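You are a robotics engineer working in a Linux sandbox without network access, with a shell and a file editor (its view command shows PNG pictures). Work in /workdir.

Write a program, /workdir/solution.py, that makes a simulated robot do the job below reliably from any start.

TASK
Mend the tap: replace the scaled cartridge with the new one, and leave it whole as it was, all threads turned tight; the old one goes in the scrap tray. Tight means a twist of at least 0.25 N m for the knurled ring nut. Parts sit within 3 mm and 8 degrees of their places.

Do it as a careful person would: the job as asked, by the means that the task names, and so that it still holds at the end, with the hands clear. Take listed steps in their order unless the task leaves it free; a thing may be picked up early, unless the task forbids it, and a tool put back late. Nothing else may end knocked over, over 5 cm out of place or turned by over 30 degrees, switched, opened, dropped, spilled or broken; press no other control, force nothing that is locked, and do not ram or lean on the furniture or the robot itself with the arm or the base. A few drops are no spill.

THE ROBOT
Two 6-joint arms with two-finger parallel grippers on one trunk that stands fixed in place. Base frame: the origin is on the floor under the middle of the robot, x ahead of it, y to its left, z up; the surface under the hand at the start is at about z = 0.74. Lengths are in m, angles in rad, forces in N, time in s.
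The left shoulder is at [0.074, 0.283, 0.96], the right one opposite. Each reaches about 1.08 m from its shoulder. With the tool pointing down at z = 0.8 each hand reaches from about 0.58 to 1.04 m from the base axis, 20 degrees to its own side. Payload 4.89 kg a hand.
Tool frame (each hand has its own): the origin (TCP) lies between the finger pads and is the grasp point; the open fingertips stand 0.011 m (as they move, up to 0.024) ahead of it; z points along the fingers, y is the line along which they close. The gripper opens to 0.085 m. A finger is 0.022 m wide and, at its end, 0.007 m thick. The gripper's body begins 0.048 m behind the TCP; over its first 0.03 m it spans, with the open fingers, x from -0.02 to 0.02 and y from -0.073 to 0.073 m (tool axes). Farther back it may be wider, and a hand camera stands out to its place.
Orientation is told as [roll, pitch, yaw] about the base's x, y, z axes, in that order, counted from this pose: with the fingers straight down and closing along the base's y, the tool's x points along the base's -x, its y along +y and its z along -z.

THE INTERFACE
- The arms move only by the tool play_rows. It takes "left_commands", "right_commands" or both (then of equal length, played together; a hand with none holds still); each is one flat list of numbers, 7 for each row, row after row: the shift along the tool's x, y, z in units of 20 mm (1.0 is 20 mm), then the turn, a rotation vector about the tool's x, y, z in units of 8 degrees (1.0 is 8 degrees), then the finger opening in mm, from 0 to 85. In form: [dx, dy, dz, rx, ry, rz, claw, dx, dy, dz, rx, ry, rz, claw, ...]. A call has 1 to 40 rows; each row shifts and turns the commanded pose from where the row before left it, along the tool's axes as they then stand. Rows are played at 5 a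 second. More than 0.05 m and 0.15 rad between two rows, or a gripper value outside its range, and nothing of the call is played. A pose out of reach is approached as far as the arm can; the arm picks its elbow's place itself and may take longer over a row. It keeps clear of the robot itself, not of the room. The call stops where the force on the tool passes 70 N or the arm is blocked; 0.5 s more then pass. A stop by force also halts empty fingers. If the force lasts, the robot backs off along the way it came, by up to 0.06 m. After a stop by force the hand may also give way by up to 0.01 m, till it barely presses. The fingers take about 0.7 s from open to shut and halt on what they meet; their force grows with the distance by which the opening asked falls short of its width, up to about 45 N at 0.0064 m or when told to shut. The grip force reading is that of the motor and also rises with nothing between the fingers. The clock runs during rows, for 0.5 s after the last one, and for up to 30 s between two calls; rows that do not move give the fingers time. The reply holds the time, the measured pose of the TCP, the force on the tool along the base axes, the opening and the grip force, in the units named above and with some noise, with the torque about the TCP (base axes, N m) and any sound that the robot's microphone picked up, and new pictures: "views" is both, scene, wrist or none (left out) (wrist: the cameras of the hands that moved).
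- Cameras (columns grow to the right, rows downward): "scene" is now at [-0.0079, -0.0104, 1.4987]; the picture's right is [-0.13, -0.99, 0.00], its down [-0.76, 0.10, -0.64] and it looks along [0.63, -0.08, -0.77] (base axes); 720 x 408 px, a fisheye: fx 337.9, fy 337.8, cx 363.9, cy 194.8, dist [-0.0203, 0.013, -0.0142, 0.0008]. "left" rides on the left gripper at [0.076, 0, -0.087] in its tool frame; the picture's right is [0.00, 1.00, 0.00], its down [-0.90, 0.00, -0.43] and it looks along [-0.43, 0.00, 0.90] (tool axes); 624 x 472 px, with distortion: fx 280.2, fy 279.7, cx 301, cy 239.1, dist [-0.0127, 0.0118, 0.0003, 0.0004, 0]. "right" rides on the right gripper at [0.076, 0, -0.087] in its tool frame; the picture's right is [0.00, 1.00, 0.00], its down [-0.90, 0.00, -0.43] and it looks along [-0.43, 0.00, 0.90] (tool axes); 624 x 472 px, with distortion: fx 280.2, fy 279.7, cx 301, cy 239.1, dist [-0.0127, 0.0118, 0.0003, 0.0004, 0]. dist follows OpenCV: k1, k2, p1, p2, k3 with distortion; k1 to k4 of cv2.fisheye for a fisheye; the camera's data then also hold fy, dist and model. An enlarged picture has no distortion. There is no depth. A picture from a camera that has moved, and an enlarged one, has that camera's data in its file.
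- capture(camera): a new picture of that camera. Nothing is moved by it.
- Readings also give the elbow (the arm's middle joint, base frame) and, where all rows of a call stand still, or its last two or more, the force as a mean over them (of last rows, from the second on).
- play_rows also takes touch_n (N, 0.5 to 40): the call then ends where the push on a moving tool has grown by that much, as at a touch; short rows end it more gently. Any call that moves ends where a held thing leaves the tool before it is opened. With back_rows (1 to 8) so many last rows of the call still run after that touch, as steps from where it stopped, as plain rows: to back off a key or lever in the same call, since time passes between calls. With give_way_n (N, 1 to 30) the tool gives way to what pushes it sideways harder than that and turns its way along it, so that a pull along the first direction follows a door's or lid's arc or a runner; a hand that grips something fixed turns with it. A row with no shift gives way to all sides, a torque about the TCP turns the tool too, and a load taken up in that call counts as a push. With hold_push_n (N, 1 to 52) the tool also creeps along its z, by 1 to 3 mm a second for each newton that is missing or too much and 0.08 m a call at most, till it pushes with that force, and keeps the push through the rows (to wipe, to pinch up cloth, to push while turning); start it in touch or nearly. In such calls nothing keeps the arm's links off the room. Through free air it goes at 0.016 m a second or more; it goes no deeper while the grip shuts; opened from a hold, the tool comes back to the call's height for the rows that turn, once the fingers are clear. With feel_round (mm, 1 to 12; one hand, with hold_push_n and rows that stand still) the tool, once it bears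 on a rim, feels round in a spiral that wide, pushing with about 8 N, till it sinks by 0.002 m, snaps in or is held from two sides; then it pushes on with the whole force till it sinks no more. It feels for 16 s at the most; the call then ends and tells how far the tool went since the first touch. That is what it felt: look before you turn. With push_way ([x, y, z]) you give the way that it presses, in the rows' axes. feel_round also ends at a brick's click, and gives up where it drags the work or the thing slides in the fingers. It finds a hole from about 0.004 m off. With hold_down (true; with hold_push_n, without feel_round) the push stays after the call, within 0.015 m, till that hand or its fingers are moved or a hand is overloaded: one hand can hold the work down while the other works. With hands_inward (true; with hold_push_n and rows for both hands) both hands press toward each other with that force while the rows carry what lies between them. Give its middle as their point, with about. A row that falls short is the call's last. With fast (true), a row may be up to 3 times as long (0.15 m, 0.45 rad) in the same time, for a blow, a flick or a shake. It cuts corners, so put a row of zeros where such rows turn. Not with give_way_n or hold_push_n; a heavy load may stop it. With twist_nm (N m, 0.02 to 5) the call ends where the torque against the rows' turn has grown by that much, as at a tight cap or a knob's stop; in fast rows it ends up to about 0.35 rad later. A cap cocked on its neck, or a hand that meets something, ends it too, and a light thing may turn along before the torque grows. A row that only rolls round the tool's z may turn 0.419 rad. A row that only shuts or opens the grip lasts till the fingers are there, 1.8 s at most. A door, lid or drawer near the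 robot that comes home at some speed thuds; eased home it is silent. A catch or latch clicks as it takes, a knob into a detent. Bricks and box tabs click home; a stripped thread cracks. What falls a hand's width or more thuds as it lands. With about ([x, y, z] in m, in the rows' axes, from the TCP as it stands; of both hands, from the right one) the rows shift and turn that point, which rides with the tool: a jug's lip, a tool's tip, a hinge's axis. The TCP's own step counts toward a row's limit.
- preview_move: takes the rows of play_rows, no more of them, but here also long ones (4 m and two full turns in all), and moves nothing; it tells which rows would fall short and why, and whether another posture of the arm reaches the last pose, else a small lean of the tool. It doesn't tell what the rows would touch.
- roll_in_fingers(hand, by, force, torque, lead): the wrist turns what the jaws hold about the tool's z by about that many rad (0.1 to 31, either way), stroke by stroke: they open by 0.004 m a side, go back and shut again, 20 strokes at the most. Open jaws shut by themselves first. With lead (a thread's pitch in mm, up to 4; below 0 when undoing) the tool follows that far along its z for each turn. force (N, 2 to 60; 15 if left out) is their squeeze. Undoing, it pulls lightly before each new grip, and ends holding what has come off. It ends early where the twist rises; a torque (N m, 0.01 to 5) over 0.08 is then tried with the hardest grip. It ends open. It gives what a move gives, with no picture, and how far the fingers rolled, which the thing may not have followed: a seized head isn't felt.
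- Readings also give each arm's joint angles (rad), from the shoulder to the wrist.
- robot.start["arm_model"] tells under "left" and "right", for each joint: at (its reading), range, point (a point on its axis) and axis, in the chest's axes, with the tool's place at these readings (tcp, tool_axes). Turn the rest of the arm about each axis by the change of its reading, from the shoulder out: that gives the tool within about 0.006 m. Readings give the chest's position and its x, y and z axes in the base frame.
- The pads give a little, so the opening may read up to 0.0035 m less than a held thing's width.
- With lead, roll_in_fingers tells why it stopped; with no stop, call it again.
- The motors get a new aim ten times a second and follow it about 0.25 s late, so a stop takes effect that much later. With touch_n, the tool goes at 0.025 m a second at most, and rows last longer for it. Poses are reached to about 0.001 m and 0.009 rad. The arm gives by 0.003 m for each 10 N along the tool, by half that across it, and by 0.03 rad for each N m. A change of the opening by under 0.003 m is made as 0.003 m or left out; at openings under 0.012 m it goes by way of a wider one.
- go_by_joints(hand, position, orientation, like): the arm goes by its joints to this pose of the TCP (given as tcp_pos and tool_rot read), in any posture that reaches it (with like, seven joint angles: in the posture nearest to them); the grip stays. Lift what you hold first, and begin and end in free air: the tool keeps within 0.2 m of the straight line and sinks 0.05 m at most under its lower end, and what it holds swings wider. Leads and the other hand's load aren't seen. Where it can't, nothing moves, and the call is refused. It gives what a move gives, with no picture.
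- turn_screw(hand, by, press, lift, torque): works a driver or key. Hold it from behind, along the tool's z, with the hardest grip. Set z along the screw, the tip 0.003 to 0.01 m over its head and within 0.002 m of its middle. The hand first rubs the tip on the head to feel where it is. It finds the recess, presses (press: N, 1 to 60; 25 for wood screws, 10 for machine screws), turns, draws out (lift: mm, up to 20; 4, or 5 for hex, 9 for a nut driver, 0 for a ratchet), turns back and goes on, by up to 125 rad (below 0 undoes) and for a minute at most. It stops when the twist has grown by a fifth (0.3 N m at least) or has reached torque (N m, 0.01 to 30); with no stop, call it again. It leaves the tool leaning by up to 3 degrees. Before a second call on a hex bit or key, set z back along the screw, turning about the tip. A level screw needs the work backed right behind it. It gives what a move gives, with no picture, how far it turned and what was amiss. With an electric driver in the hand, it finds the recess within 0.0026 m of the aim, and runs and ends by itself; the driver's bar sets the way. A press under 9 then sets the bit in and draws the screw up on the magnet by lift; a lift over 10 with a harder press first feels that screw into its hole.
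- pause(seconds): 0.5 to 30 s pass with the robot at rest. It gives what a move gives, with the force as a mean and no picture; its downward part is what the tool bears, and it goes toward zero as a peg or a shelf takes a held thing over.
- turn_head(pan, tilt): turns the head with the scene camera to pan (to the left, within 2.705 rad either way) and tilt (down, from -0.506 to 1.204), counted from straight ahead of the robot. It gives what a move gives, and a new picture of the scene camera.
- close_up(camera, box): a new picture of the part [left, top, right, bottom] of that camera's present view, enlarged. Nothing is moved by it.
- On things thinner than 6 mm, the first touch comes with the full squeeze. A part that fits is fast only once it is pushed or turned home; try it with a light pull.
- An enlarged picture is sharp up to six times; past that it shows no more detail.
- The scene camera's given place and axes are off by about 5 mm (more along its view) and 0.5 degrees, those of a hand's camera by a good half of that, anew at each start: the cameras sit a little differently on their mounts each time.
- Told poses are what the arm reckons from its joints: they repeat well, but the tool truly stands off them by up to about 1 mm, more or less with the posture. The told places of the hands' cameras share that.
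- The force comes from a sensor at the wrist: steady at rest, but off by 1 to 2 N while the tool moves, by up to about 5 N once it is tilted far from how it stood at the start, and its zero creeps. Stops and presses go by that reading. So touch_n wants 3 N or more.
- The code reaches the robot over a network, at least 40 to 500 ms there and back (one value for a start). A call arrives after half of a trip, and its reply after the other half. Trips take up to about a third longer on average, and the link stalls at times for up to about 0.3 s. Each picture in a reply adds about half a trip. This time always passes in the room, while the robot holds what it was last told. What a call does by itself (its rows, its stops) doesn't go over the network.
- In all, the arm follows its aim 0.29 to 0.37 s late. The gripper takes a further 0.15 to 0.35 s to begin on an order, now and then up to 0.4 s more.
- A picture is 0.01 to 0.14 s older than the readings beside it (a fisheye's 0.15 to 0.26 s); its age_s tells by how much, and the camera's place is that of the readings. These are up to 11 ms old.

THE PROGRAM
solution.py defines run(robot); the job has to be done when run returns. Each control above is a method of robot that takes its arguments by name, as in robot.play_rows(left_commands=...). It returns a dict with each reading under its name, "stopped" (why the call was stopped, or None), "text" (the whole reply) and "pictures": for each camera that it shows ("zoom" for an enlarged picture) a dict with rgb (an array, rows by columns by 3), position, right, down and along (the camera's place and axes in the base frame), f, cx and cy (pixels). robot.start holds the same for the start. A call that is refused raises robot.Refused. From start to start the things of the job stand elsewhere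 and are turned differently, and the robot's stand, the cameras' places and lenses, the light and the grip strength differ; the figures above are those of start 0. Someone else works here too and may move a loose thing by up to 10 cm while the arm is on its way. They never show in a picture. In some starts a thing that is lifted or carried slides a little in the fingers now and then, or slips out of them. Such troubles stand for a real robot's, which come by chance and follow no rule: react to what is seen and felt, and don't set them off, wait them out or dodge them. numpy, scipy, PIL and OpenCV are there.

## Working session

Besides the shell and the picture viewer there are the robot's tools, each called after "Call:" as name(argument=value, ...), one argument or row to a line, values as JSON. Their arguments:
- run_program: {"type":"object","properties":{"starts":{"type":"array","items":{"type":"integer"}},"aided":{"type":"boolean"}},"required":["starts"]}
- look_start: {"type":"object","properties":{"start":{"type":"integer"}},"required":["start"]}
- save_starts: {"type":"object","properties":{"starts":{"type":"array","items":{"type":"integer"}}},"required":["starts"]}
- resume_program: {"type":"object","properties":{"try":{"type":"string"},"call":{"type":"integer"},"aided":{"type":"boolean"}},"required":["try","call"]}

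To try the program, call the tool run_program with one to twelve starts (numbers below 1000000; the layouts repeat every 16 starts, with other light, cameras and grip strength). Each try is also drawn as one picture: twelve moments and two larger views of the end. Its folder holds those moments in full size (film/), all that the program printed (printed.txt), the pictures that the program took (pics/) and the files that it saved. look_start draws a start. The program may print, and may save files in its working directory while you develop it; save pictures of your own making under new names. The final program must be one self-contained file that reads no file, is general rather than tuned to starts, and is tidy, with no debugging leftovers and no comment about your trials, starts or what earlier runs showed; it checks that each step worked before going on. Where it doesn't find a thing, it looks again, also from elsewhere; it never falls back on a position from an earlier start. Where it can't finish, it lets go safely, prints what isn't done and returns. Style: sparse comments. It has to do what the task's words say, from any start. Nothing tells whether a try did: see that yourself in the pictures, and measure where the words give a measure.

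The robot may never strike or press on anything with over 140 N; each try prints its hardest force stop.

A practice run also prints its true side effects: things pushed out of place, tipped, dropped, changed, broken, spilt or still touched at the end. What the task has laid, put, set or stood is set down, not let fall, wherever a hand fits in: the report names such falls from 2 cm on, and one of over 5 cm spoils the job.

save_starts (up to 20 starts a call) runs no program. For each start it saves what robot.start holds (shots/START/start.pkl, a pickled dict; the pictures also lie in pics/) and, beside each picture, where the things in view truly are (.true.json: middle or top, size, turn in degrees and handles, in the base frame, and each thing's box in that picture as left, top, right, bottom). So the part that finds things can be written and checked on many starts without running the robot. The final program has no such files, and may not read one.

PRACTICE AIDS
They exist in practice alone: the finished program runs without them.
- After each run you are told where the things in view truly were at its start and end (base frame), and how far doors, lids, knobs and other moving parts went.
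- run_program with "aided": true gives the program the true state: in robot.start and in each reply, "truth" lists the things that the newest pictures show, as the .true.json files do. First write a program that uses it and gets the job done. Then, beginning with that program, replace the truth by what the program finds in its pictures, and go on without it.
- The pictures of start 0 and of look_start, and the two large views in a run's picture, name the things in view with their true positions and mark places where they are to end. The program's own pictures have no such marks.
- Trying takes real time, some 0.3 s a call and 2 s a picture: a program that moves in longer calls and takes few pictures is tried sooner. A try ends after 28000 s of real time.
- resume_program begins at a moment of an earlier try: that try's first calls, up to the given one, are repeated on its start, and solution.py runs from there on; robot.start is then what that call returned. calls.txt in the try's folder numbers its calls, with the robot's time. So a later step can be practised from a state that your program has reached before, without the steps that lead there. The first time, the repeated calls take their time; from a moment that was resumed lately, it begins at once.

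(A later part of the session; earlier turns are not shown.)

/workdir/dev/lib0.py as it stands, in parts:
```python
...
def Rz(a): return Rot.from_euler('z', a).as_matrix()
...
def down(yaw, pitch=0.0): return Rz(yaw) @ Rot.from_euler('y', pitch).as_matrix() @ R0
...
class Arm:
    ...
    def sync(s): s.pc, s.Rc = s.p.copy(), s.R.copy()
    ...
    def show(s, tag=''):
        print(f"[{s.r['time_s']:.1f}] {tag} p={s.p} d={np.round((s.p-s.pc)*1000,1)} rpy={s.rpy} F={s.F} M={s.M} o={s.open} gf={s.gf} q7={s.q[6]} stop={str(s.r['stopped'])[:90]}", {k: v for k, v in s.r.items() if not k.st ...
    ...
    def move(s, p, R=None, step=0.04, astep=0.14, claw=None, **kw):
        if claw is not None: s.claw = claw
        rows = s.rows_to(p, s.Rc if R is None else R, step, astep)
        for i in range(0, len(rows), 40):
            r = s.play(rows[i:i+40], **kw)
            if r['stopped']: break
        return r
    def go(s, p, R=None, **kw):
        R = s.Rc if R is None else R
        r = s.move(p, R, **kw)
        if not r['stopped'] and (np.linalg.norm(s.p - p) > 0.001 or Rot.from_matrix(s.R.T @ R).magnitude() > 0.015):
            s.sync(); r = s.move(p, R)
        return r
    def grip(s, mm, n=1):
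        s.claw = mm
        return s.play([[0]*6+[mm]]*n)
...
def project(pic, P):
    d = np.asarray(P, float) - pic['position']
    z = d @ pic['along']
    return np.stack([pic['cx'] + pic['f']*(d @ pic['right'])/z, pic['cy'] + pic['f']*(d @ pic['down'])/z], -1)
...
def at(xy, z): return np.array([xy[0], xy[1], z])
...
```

View /workdir/tmp/m.png

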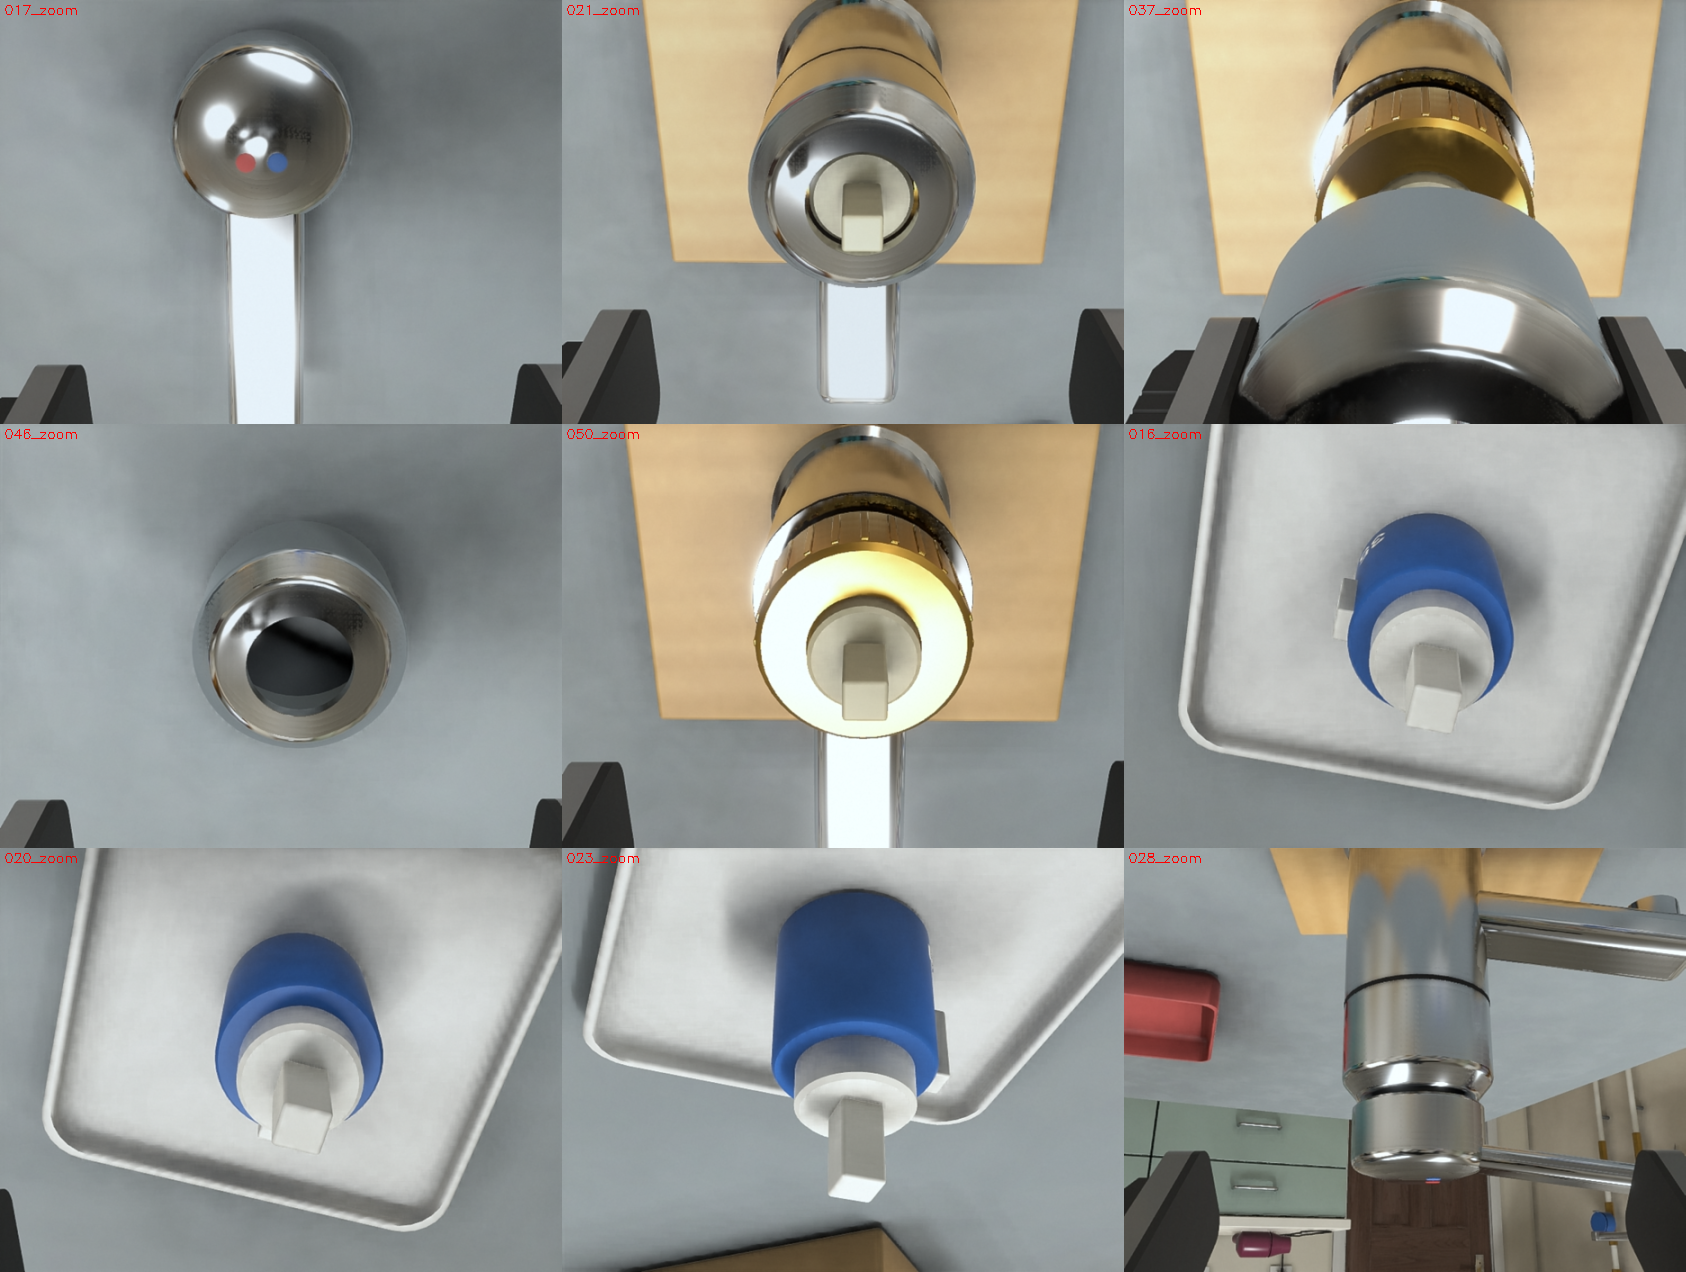

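View /workdir/tmp/m2.png

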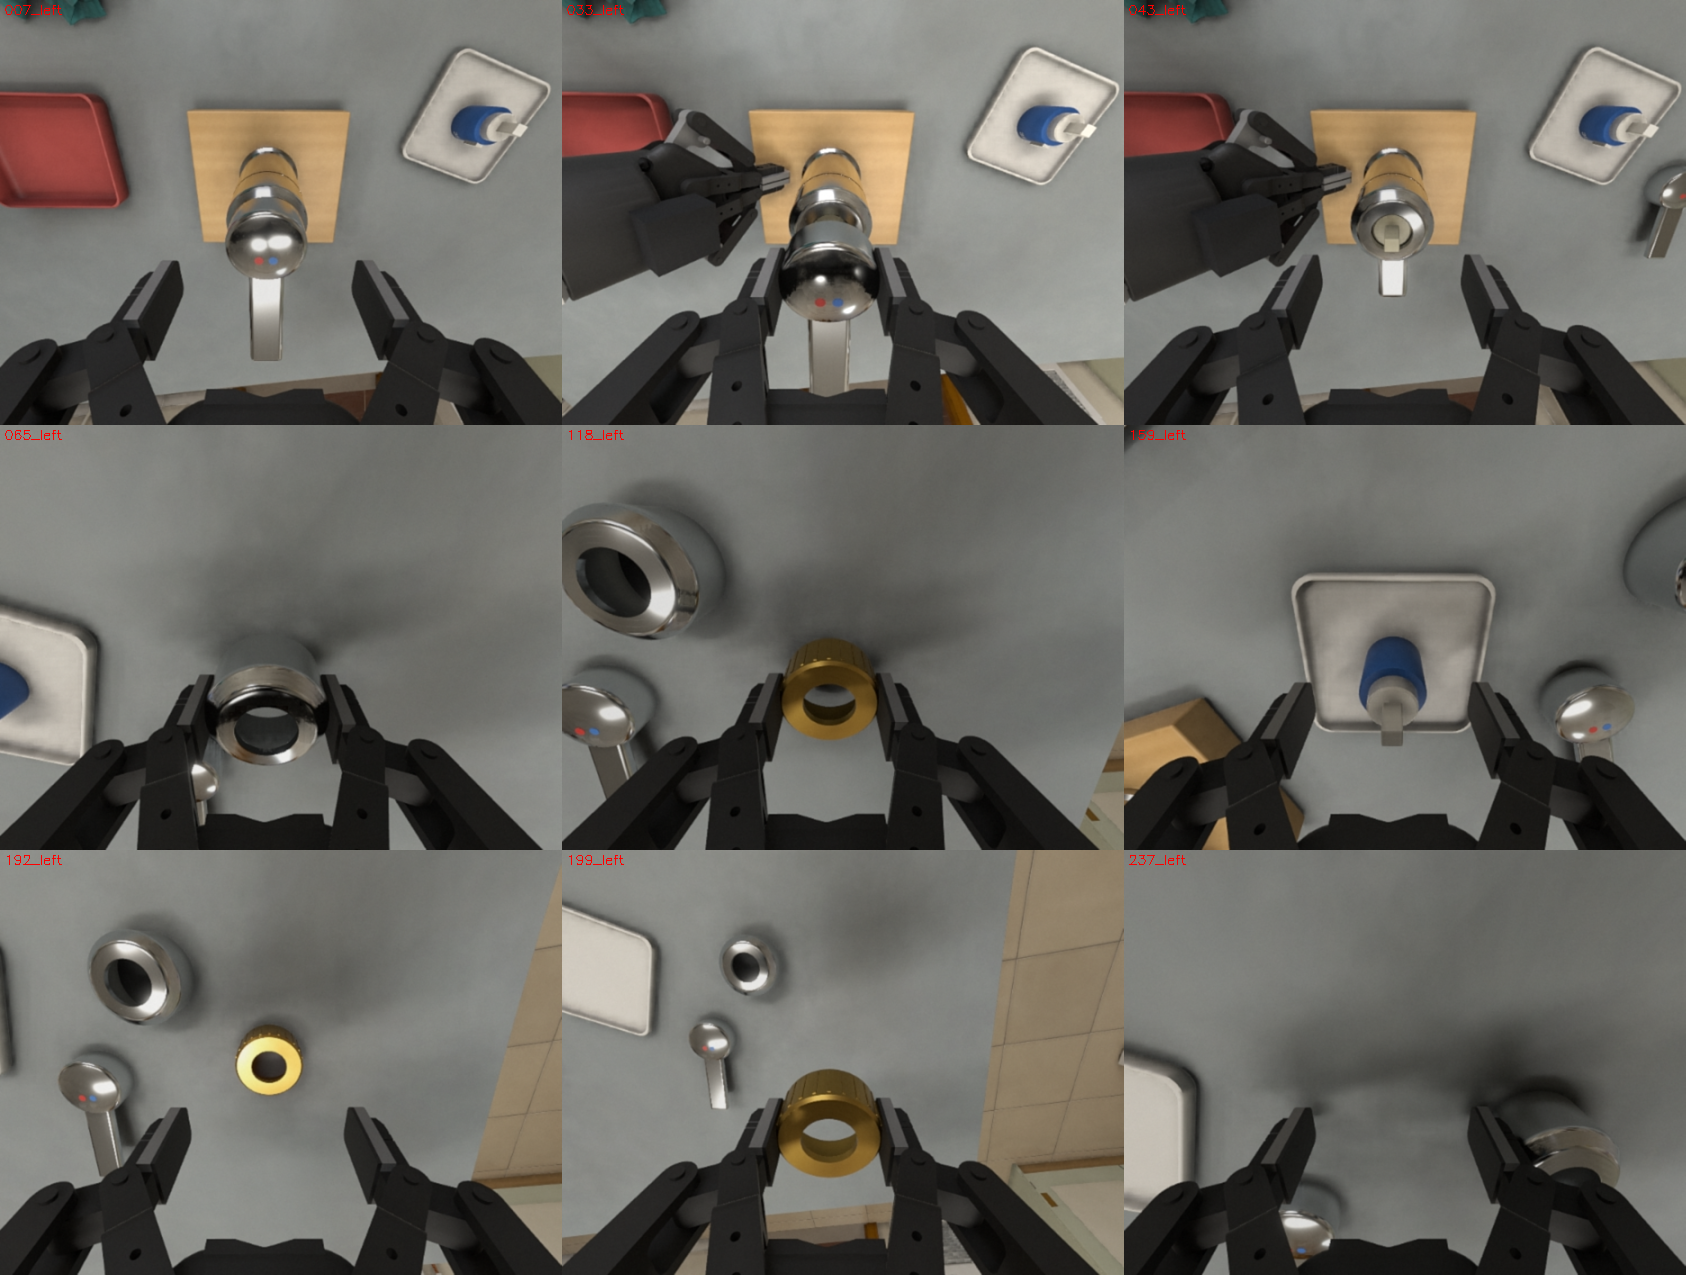

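```bash
cd /workdir && sed -n 144,162p runs/014_start7/calls.txt | cut -c1-150; ls shots/0 shots/0/pics; python - <<'E'
import pickle, json, numpy as np, cv2, glob
s=pickle.load(open('shots/0/start.pkl','rb'))
for h in ('left','right'):
    m=s['arm_model'][h]
    print(h, m if not isinstance(m,dict) else {k:v for k,v in m.items() if k!='joints'})
    for j in m.get('joints',[]): print('  ',j)
S=500
tiles=[]
for L in range(16):
    W={}
    for n in (L,L+16,L+32,L+48):
        for f in glob.glob(f'shots/{n}/**/*.true.json',recursive=True):
            t=json.load(open(f)); t=t.get('things',t) if isinstance(t,dict) else t
            for x in t: W[x['name']]=x
    im=np.full((400,600,3),230,np.uint8)
    px=lambda p:(int((0.6-p[1])*S),int((1.08-p[0])*S))
    for n,x in W.items():
        if 'size' not in x or 'centre' not in x: continue
        a=np.radians(x.get('yaw',0)); R=np.array([[np.cos(a),-np.sin(a)],[np.sin(a),np.cos(a)]])
        c=[px(np.array(x['centre'][:2])+R@(np.array(k)*np.array(x['size'][:2])/2)) for k in((1,1),(1,-1),(-1,-1),(-1,1))]
        cv2.polylines(im,[np.array(c)],True,{'scrap tray':(0,0,220),'mixer tap':(0,140,255),'leaflet':(0,0,0)}.get(n,(160,90,0)),2)
    for sgn in(1,-1): cv2.circle(im,px((0.06,0.42*sgn)),int(0.875*S),(0,160,0) if sgn>0 else (160,0,160),1)
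    cv2.putText(im,str(L),(5,25),0,0.9,(0,0,0),2)
    tiles.append(cv2.copyMakeBorder(im,1,1,1,1,0))
    print(L,[(n[:6],x['centre'][:2]) for n,x in W.items() if n[:4] in('leaf','whit','chro','scra','smal')], [n for n in W if n[:4] not in ('leaf','whit','chro','scra','smal','mixe','new ','tap ')])
cv2.imwrite('tmp/m.png',cv2.resize(np.vstack([np.hstack(tiles[i*4:i*4+4]) for i in range(4)]),None,fx=.7,fy=.7,interpolation=cv2.INTER_AREA))
E
```

```text
144 246.9 s play_rows
145 248.2 s play_rows
146 249.3 s play_rows
147 250.5 s play_rows
148 251.6 s play_rows
149 252.8 s play_rows
150 253.9 s play_rows
151 255.3 s play_rows
152 257.1 s play_rows
153 258.5 s play_rows
154 259.6 s play_rows
155 260.0 s capture
156 264.4 s play_rows
157 266.4 s play_rows
158 268.0 s play_rows
159 269.1 s play_rows
160 269.5 s capture
161 270.8 s play_rows
162 273.0 s play_rows
shots/0:
pics
start.pkl

shots/0/pics:
000_left.json
000_left.png
000_left.true.json
000_right.json
000_right.png
000_right.true.json
000_scene.json
000_scene.png
000_scene.true.json
left {'at': [-0.09791, 0.05166, 0.00017, 1.60902, 1.65946, 1.57062, -0.09704], 'range': [[-2.96706, 2.96706], [-1.65806, 1.95477], [0.0, 0.0], [0.03491, 2.86234], [-1.15192, 4.76475], [-2.96706, 2.96706], [-3.05433, 3.05433]], 'point': [[0.06, 0.42, 0.0], [0.0735, 0.2827, 0.0], [0.0735, 0.2827, 0.0], [0.0825, 0.4152, 0.4244], [0.4711, 0.4534, 0.3892], [0.4835, 0.327, 0.3892], [0.5829, 0.3367, 0.2891]], 'axis': [[0.0, 0.0, -1.0], [-0.0978, 0.9952, 0.0], [0.0, 0.0, 0.0], [-0.0978, 0.9952, 0.0], [0.0978, -0.9952, 0.0], [0.9952, 0.0978, -0.0012], [0.0012, 0.0003, 1.0]], 'slides': [False, False, False, False, False, False, False], 'tcp': [0.5827, 0.3367, 0.1471], 'tool_axes': [[-1.0, -0.0009, 0.0012], [-0.0009, 1.0, -0.0003], [-0.0012, -0.0003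, -1.0]]}
right {'at': [0.27157, 0.11781, 0.0, 1.627, 1.74585, 1.56975, 0.2707], 'range': [[-2.96706, 2.96706], [-1.65806, 1.95477], [0.0, 0.0], [0.03491, 2.86234], [-1.15192, 4.76475], [-2.96706, 2.96706], [-3.05433, 3.05433]], 'point': [[0.06, -0.42, 0.0], [0.023, -0.2871, 0.0], [0.023, -0.2871, 0.0], [0.1062, -0.3999, 0.4221], [0.4782, -0.2963, 0.3542], [0.4441, -0.1739, 0.3542], [0.5405, -0.147, 0.2543]], 'axis': [[0.0, 0.0, 1.0], [-0.2683, 0.9633, 0.0], [0.0, 0.0, 0.0], [-0.2683, 0.9633, 0.0], [0.2683, -0.9633, 0.0], [-0.9633, -0.2683, -0.001], [0.0007, 0.0013, -1.0]], 'slides': [False, False, False, False, False, False, False], 'tcp': [0.5406, -0.1468, 0.1122], 'tool_axes': [[-1.0, -0.001, -0.0007], [-0.001, 1.0, 0.0013], [0.0007, 0.0013, -1.0]]}
0 [('chrome', [0.773, 0.065]), ('small ', [0.497, -0.121]), ('leafle', [0.511, 0.208]), ('scrap ', [0.671, -0.234]), ('white ', [0.793, 0.323])] []
1 [('chrome', [0.835, 0.011]), ('leafle', [0.501, 0.142]), ('small ', [0.547, -0.221]), ('white ', [0.832, 0.237]), ('scrap ', [0.781, -0.265])] []
2 [('chrome', [0.784, -0.044]), ('leafle', [0.456, 0.153]), ('scrap ', [0.682, -0.253]), ('small ', [0.447, -0.221]), ('white ', [0.733, 0.189])] []
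3 [('chrome', [0.679, 0.133]), ('scrap ', [0.692, -0.179]), ('leafle', [0.406, 0.329]), ('white ', [0.656, 0.36]), ('small ', [0.397, -0.071])] []
4 [('chrome', [0.72, -0.005]), ('leafle', [0.502, 0.308]), ('small ', [0.497, -0.121]), ('scrap ', [0.79, -0.235])] []
5 [('chrome', [0.863, 0.129]), ('leafle', [0.467, 0.282]), ('small ', [0.497, -0.071]), ('scrap ', [0.701, -0.171])] []
6 [('chrome', [0.678, -0.022]), ('scrap ', [0.615, -0.251]), ('white ', [0.66, 0.224]), ('leafle', [0.357, 0.107]), ('small ', [0.397, -0.221])] []
7 [('chrome', [0.816, 0.013]), ('leafle', [0.547, 0.311]), ('small ', [0.547, -0.121]), ('scrap ', [0.754, -0.22]), ('white ', [0.802, 0.234])] []
8 [('chrome', [0.743, 0.158]), ('small ', [0.497, -0.071]), ('leafle', [0.502, 0.291]), ('scrap ', [0.715, -0.088])] []
9 [('chrome', [0.693, -0.004]), ('scrap ', [0.69, -0.302]), ('leafle', [0.422, 0.213]), ('small ', [0.447, -0.171]), ('white ', [0.702, 0.289])] []
10 [('chrome', [0.714, -0.004]), ('small ', [0.447, -0.171]), ('scrap ', [0.628, -0.196]), ('leafle', [0.428, 0.238]), ('white ', [0.742, 0.201])] []
11 [('chrome', [0.742, -0.132]), ('scrap ', [0.699, -0.346]), ('leafle', [0.417, 0.171]), ('small ', [0.397, -0.271]), ('white ', [0.645, 0.187])] []
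12 [('chrome', [0.74, 0.072]), ('leafle', [0.491, 0.284]), ('small ', [0.497, -0.121]), ('white ', [0.769, 0.296]), ('scrap ', [0.769, -0.108])] []
13 [('chrome', [0.716, -0.114]), ('leafle', [0.493, 0.193]), ('small ', [0.497, -0.221]), ('scrap ', [0.792, -0.358])] []
14 [('chrome', [0.797, 0.017]), ('small ', [0.497, -0.121]), ('leafle', [0.499, 0.242]), ('scrap ', [0.734, -0.24])] []
15 [('chrome', [0.826, 0.035]), ('leafle', [0.528, 0.211]), ('small ', [0.547, -0.171]), ('white ', [0.799, 0.237])] []
```

View /workdir/tmp/m.png

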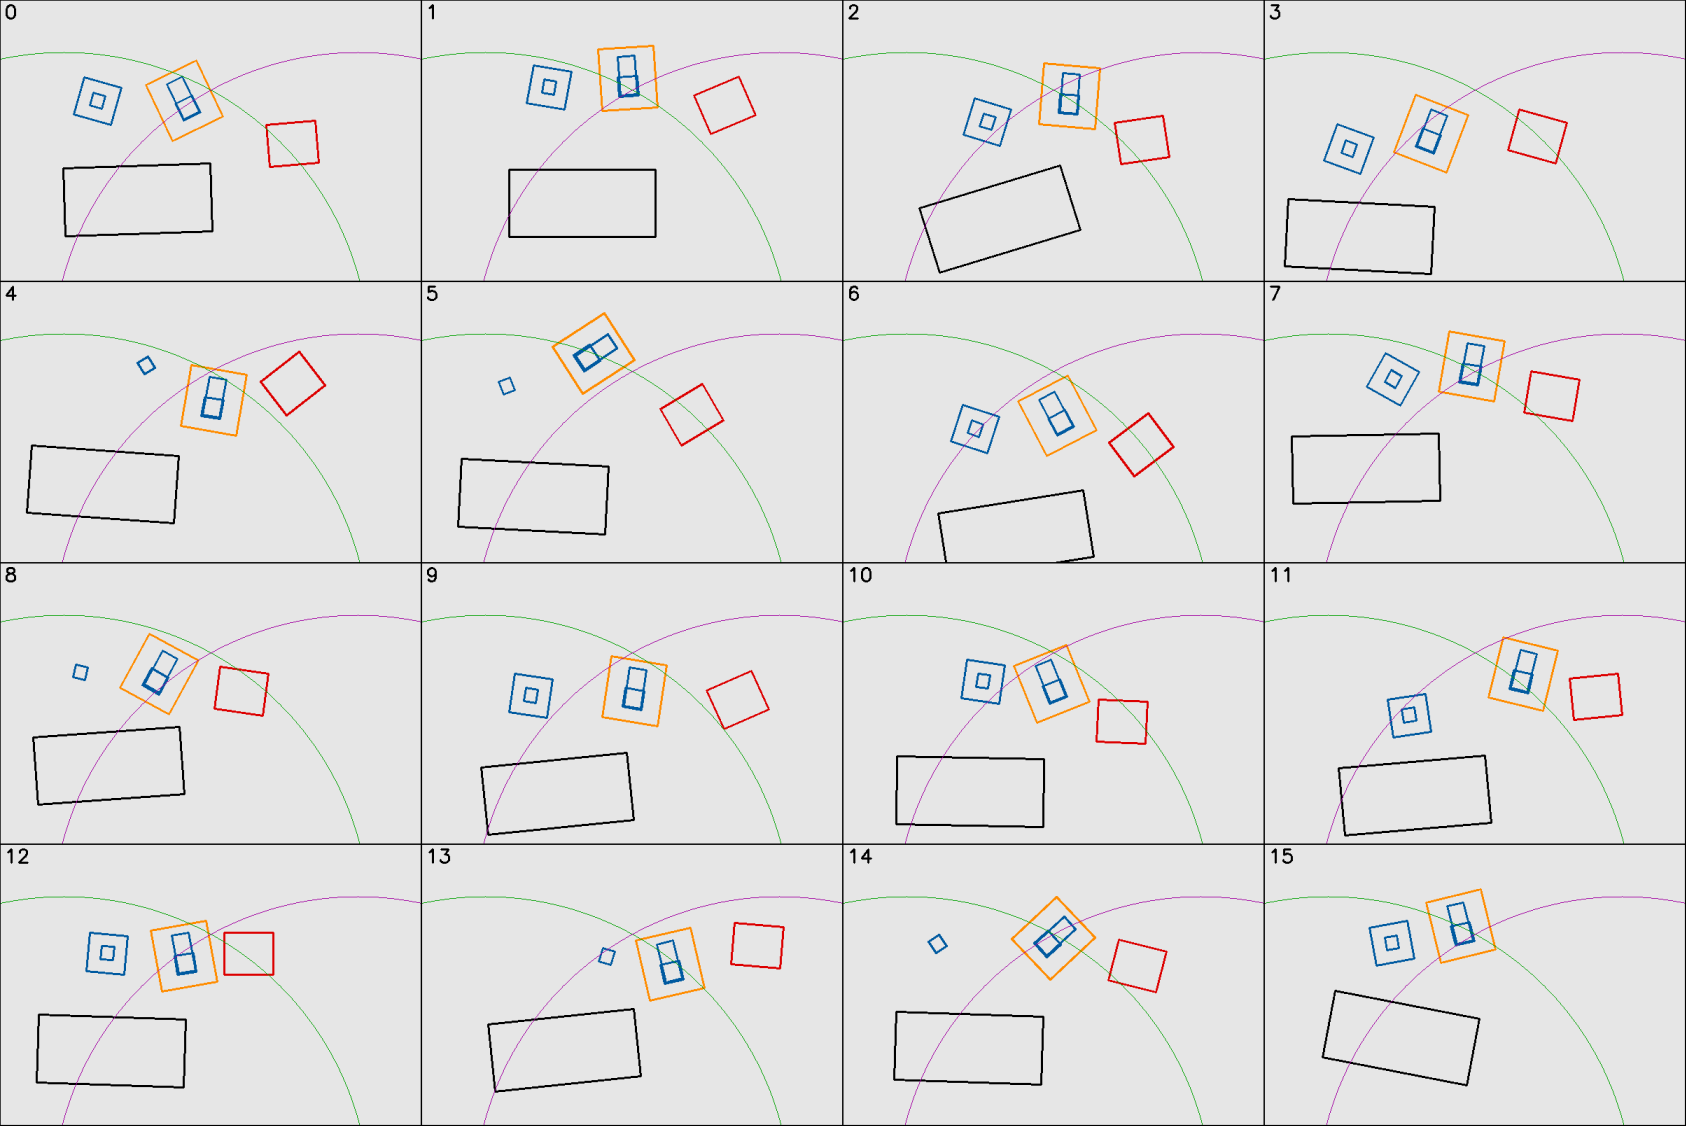

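```bash
cd /workdir && cat > dev/e10.py <<'E'
T = 0.74
def u(a): return np.array([np.cos(a), np.sin(a)])
def run(robot):
    import json
    L = Arm(robot, 'left'); H = Arm(robot, 'right'); L.claw = H.claw = 80
    log = []
    def shot(A, P, size, tag):
        R = A.R; a = np.radians(25.5)
        pic = dict(position=A.p + R @ [0.076, 0, -0.087], right=R[:, 1], down=R @ [-np.cos(a), 0, -np.sin(a)], along=R @ [-np.sin(a), 0, np.cos(a)], f=280, cx=301, cy=239)
        uu, v = project(pic, P); h = pic['f']*size/np.linalg.norm(np.array(P)-pic['position'])/2
        r = robot.close_up(camera=A.hand, box=[int(max(0,uu-h*1.32)), int(max(0,v-h)), int(min(624,uu+h*1.32)), int(min(472,v+h))])
        log.append(dict(tag=tag, pic=r['pictures']['zoom'], truth=r.get('truth'), L=(L.p, L.R, L.open), H=(H.p, H.R, H.open), hand=A.hand))
        pickle.dump(log, open('shots.pkl', 'wb'))
    az = np.radians(45); d = at(u(az), 0); P = np.array([0.56, 0.02, 1.15])
    RH = down(az, -np.pi/2)
    H.go(P - 0.1*d - [0, 0.1, 0], down(az)); H.go(P - 0.1*d, RH); H.show('right flat')
    for n, xy, yaw, g, spot in (('dome', (0.819, 0.4), 0.6, 0.0253, (0.8, -0.36)), ('nut', (0.891, 0.47), 0.6, 0.0245, (0.72, -0.42)), ('lever', np.array([0.921, 0.324]) - 0.0315*u(np.radians(-10)), np.radians(-10), 0.0232, (0.8, -0.48))):
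        L.go(at(L.p, max(L.p[2], 0.94)), down(yaw)); L.go([0.76, 0.25, 1.05]); L.go(at(xy, 0.9), claw=78); L.go(at(xy, 0.82)); shot(L, at(xy, 0.76), 0.12, n+' table')
        L.go(at(xy, T+g), step=0.015); L.grip(0); L.show('grip'); shot(L, L.p, 0.1, n+' gripped')
        L.go(at(xy, 0.9)); L.go([0.74, 0.2, 1.12]); L.go(P, down(az+np.pi/2)); shot(L, P, 0.1, n+' in hand'); shot(H, P, 0.16 if n == 'lever' else 0.08, n+' side')
        H.go(P - 0.07*d + [0, 0, 0.07]); shot(H, P, 0.16 if n == 'lever' else 0.08, n+' level')
        H.go(P - 0.16*d); L.go(P, down(az)); shot(H, P, 0.08, n+' side2')
        RL = down(az, np.pi/2)
        L.go(P, RL); L.show('opposed')
        if n != 'lever': L.go(P, RL @ Rz(np.pi/2)); L.show('crossed')
        H.go(P - 0.07*d + [0, 0, 0.06]); shot(H, P, 0.12 if n == 'lever' else 0.08, n+' bottom straight')
        H.go(P - 0.09*d); shot(H, P - (0.02*d), 0.16 if n == 'lever' else 0.09, n+' bottom')
        G = P - 0.018*d if n != 'lever' else P - 0.012*d + [0, 0, -0.055]
        H.go(G - 0.07*d); r = H.go(G, step=0.005, touch_n=6); H.show('approach'); print(r['text'][-500:])
        H.grip(0); H.show('grip'); L.show('left'); L.grip(80); L.go(P + 0.06*d); L.show('left away'); robot.capture(camera='scene')
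        H.go(G - 0.08*d - [0, 0.05, 0]); H.go([0.65, -0.25, 1.1], down(az)); L.go([0.7, 0.2, 1.12], down(0))
        H.go(at(spot, 0.9), down(0)); H.go(at(spot, 0.8)); H.move(at(spot, 0.74), step=0.004, touch_n=4); H.show('down'); H.grip(80); H.sync()
        H.go(at(spot, 0.83)); shot(H, at(spot, 0.75), 0.13, n+' upside down'); H.go(at(spot, 0.83), down(2.0)); shot(H, at(spot, 0.75), 0.13, n+' upside down 2')
        H.go([0.65, -0.25, 1.1], down(az)); H.go(P - 0.1*d, RH)
E
cat dev/lib0.py dev/e10.py > solution.py
```

```text
(no output)
```

Call:
resume_program(
  try="014_start7",
  call=157,
  aided=true,
)

```text
start 7: the program ran to its end; ended at 543 s after 152 calls; force stops 0; side effects: none; picture: runs/015_start7/film.png
truly, at the start (base frame, m): mixer tap middle [0.839, 0.009, 0.802], turned 80.0 degrees; new cartridge middle [0.803, 0.233, 0.776], turned 61.0 degrees; chrome dome middle [0.816, 0.013, 0.871], turned 80.0 degrees; tap lever middle [0.847, 0.007, 0.906], turned 80.0 degrees; tap scrap top [0.754, -0.22, 0.744], turned 80.0 degrees; leaflet middle [0.547, 0.311, 0.873], turned 91.0 degrees; small teal t-shirt middle [0.547, -0.121, 0.777], its own corners (two of the hem, then the upper outer ends) [[0.477, -0.122, 0.742], [0.531, -0.123, 0.741], [0.574, -0.216, 0.741], [0.487, -0.04, 0.745]], the middle of its top edge [0.638, -0.128, 0.741], 20% lying open; scrap tray middle [0.754, -0.22, 0.754], turned 80.0 degrees; white spares dish middle [0.802, 0.234, 0.746], turned 61.0 degrees
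truly, at the end (base frame, m): 
0, 0.0], [0.0, 0.0, 1.0]]
head pan, tilt: [-0.002, 0.799]
[417.1] grip p=[0.5473 0.0069 1.1504] d=[ 0.  -0.4  0.4] rpy=[-0.215 -1.569  0.997] F=[-0.9 -3.   0.8] M=[-0.04 -0.06  0.14] o=0.0496 gf=45.3 q7=-0.002 stop=None 
[403.5] left p=[0.5599 0.0198 1.1491] d=[-0.1 -0.2 -0.9] rpy=[-1.574  0.002 -0.78 ] F=[-0.5  1.1  2.5] M=[ 0.2  -0.28  0.13] o=0.0496 gf=44.3 q7=-1.573 stop=None 
[421.3] left away p=[0.6035 0.0622 1.1497] d=[ 1.1 -0.2 -0.3] rpy=[-1.573  0.003 -0.791] F=[-0.4  0.9  3.8] M=[ 0.26 -0.36  0.1 ] o=0.08 gf=0.2 q7=-1.569 stop=None 
[443.0] down p=[ 0.72   -0.4201  0.7613] d=[-0.  -0.1  0. ] rpy=[0.004 0.    0.   ] F=[0.7 0.3 0.3] M=[-0.06  0.06  0.03] o=0.0496 gf=44.4 q7=-0.206 stop=stopped in row 12 (right hand): the force on the tool changed by as much as was asked; the 
[470.8] grip p=[0.8897 0.3295 0.7637] d=[-0.3  0.   0.5] rpy=[ 0.     0.002 -0.173] F=[-0.9  0.5  1.1] M=[-0.06 -0.11  0.  ] o=0.0 gf=32.6 q7=-0.225 stop=None 
[493.8] opposed p=[0.5598 0.0202 1.1494] d=[-0.2  0.2 -0.6] rpy=[2.084 1.567 2.871] F=[-0.3  0.3  3. ] M=[ 0.18 -0.29  0.03] o=0.0 gf=32.7 q7=0.0 stop=None 
[503.0] approach p=[0.5512 0.0115 1.0952] d=[-0.3 -0.   0.2] rpy=[-1.813 -1.564  2.606] F=[-2.  -4.2  0.2] M=[ 0.07 -0.07  0.24] o=0.08 gf=0.1 q7=-0.005 stop=None 
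ht_tcp_pos: [0.5512, 0.0115, 1.0952]
right_tool_rot: [-1.813, -1.564, 2.606]
right_wrist_force: [-2.0, -4.2, 0.2]
right_moment: [0.07, -0.07, 0.24]
right_opening: 0.08
right_gripper_force: 0.1
right_joint angles: [0.349, 0.485, 0.0, 2.143, 4.199, 1.127, -0.005]
right_elbow: [0.2439, -0.346, 1.3361]
right joints allow a turn about the tool's z of: [2.967, -2.967]
chest position: [0.0002, -0.0001, 0.96]
chest axes: [[1.0, 0.0, 0.0], [0.0, 1.0, 0.0], [0.0, 0.0, 1.0]]
head pan, tilt: [-0.002, 0.799]
[505.2] grip p=[0.5512 0.0114 1.095 ] d=[-0.3 -0.1  0. ] rpy=[-1.789 -1.566  2.581] F=[-1.9 -4.   0.6] M=[ 0.04 -0.03  0.23] o=0.0 gf=33.2 q7=-0.005 stop=None 
[493.8] left p=[0.5598 0.0202 1.1494] d=[-0.2  0.2 -0.6] rpy=[2.084 1.567 2.871] F=[-0.3  0.3  3. ] M=[ 0.18 -0.29  0.03] o=0.0 gf=32.7 q7=0.0 stop=None 
[508.7] left away p=[0.6017 0.0626 1.1502] d=[-0.7  0.2  0.2] rpy=[1.295 1.569 2.08 ] F=[-0.6  1.1  4.2] M=[ 0.28 -0.4   0.15] o=0.0808 gf=0.0 q7=0.003 stop=None 
[528.2] down p=[ 0.7995 -0.4801  0.7643] d=[-0.5 -0.1  0. ] rpy=[-0.004  0.004 -0.006] F=[0.8 0.  1.4] M=[-0.03  0.11 -0.01] o=0.0 gf=33.4 q7=-0.257 stop=stopped in row 12 (right hand): the force on the tool changed by as much as was asked; the
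```

```bash
cd /workdir && grep "^\[\|STOP\|HEARD" runs/015_start7/printed.txt | cut -c1-330 | head -16; python - <<'E'
import pickle, numpy as np, cv2
L=pickle.load(open('runs/015_start7/shots.pkl','rb'))
ims=[]
for i,s in enumerate(L):
    n=s['tag'].split()[0]
    print(i,s['tag'],[(t['centre'],t['yaw'],t['tilt']) for t in s['truth'] if n in t['name']])
    im=cv2.resize(s['pic']['rgb'][...,::-1],(416,314),interpolation=cv2.INTER_AREA); cv2.putText(im,f"{i} {s['tag']}",(4,14),0,0.5,(0,0,255),1); ims.append(im)
cv2.imwrite('tmp/m.png',np.vstack([np.hstack(ims[i*4:i*4+4]) for i in range(5)]))
print(L[0]['truth'][0])
E
```

```text
[271.9] right flat p=[ 0.4889 -0.0507  1.1497] d=[-0.4  0.  -0.3] rpy=[-1.946 -1.57   2.733] F=[-1.3 -3.8  0.7] M=[ 0.06 -0.02  0.28] o=0.08 gf=0.1 q7=0.0 stop=None 
[287.2] grip p=[0.8184 0.4    0.7648] d=[-0.6  0.  -0.5] rpy=[0.    0.    0.597] F=[0.  0.5 0.4] M=[-0.07  0.02 -0.01] o=0.0557 gf=45.8 q7=0.445 stop=None 
[309.8] opposed p=[0.5601 0.0202 1.149 ] d=[ 0.1  0.2 -1. ] rpy=[ 2.526  1.569 -2.972] F=[-0.6  0.7  3.9] M=[ 0.28 -0.38  0.1 ] o=0.0557 gf=45.8 q7=-0.002 stop=None 
[313.2] crossed p=[0.5602 0.0202 1.1493] d=[ 0.2  0.2 -0.7] rpy=[-1.569  0.002 -0.782] F=[-0.6  1.4  3.1] M=[ 0.22 -0.31  0.17] o=0.0557 gf=45.4 q7=-1.566 stop=None 
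[322.1] approach p=[0.5471 0.0075 1.1497] d=[-0.2  0.2 -0.3] rpy=[ 3.025 -1.569 -2.236] F=[-1.7 -4.2  0.3] M=[ 0.08 -0.06  0.27] o=0.08 gf=0.1 q7=0.002 stop=None 
[324.4] grip p=[0.5473 0.0067 1.1499] d=[ 0.  -0.6 -0.1] rpy=[ 3.108 -1.569 -2.321] F=[-0.9 -4.9  0.6] M=[-0.06 -0.01  0.26] o=0.0557 gf=45.5 q7=0.002 stop=None 
[313.2] left p=[0.5602 0.0202 1.1493] d=[ 0.2  0.2 -0.7] rpy=[-1.569  0.002 -0.782] F=[-0.6  1.4  3.1] M=[ 0.22 -0.31  0.17] o=0.0557 gf=45.4 q7=-1.566 stop=None 
[327.6] left away p=[0.6015 0.0622 1.15  ] d=[-0.9 -0.2  0. ] rpy=[-1.567  0.003 -0.782] F=[-0.7  0.5  3.8] M=[ 0.27 -0.34  0.08] o=0.0803 gf=0.0 q7=-1.564 stop=None 
[345.2] down p=[ 0.7991 -0.3595  0.768 ] d=[-0.9  0.5  0. ] rpy=[0.    0.002 0.   ] F=[1.1 0.6 0.3] M=[-0.07  0.12  0.02] o=0.0552 gf=45.1 q7=-0.099 stop=stopped in row 11 (right hand): the force on the tool changed by as much as was asked; the 
[376.7] grip p=[0.8915 0.4699 0.7645] d=[ 0.5 -0.1  0. ] rpy=[ 0.004 -0.012  0.6  ] F=[-0.2  0.5  0.3] M=[-0.08 -0.03  0.01] o=0.0499 gf=44.9 q7=0.38 stop=None 
[400.1] opposed p=[0.5599 0.0198 1.15  ] d=[-0.1 -0.2  0. ] rpy=[-0.672  1.569  0.114] F=[-0.4  1.   2.6] M=[ 0.2  -0.31  0.09] o=0.0499 gf=45.2 q7=0.002 stop=None 
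[403.5] crossed p=[0.5599 0.0198 1.1491] d=[-0.1 -0.2 -0.9] rpy=[-1.574  0.002 -0.78 ] F=[-0.5  1.1  2.5] M=[ 0.2  -0.28  0.13] o=0.0496 gf=44.3 q7=-1.573 stop=None 
[414.7] approach p=[0.547  0.0069 1.1499] d=[-0.3 -0.4 -0.1] rpy=[-0.12  -1.569  0.903] F=[-1.5 -3.6  0.8] M=[0.04 0.01 0.25] o=0.0803 gf=0.2 q7=-0.002 stop=None 
[417.1] grip p=[0.5473 0.0069 1.1504] d=[ 0.  -0.4  0.4] rpy=[-0.215 -1.569  0.997] F=[-0.9 -3.   0.8] M=[-0.04 -0.06  0.14] o=0.0496 gf=45.3 q7=-0.002 stop=None 
[403.5] left p=[0.5599 0.0198 1.1491] d=[-0.1 -0.2 -0.9] rpy=[-1.574  0.002 -0.78 ] F=[-0.5  1.1  2.5] M=[ 0.2  -0.28  0.13] o=0.0496 gf=44.3 q7=-1.573 stop=None 
[421.3] left away p=[0.6035 0.0622 1.1497] d=[ 1.1 -0.2 -0.3] rpy=[-1.573  0.003 -0.791] F=[-0.4  0.9  3.8] M=[ 0.26 -0.36  0.1 ] o=0.08 gf=0.2 q7=-1.569 stop=None 
0 dome table [([0.819, 0.4, 0.759], 80.0, 0)]
1 dome gripped [([0.819, 0.4, 0.759], 80.0, 0)]
2 dome in hand [([0.56, 0.02, 1.145], -179.0, 0)]
3 dome side [([0.56, 0.02, 1.144], -179.0, 0)]
4 dome level [([0.56, 0.02, 1.144], -179.0, 0)]
5 dome side2 [([0.56, 0.02, 1.145], 91.0, 0)]
6 dome bottom straight [([0.556, 0.016, 1.149], -45.0, 90)]
7 dome bottom [([0.556, 0.016, 1.149], -45.0, 90)]
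8 dome upside down [([0.794, -0.359, 0.759], -135.0, 180)]
9 dome upside down 2 [([0.794, -0.359, 0.759], -135.0, 180)]
10 nut table [([0.891, 0.47, 0.752], 50.0, 0)]
11 nut gripped [([0.891, 0.47, 0.753], 50.0, 0)]
12 nut in hand [([0.561, 0.021, 1.138], 151.0, 1)]
13 nut side [([0.561, 0.021, 1.138], 151.0, 1)]
14 nut level [([0.561, 0.021, 1.138], 151.0, 1)]
15 nut side2 [([0.56, 0.019, 1.138], 61.0, 1)]
16 nut bottom straight [([0.552, 0.012, 1.15], -45.0, 90)]
17 nut bottom [([0.552, 0.012, 1.15], -45.0, 90)]
18 nut upside down []
19 nut upside down 2 []
20 lever table []
21 lever gripped []
22 lever in hand []
23 lever side []
24 lever level []
25 lever side2 []
26 lever bottom straight []
27 lever bottom []
28 lever upside down []
29 lever upside down 2 []
{'name': 'mixer tap', 'centre': [0.838, 0.009, 0.802], 'size': [0.16, 0.176, 0.125], 'yaw': 81.0, 'tilt': 0, 'foot_top_z': [0.74, 0.865]}
```

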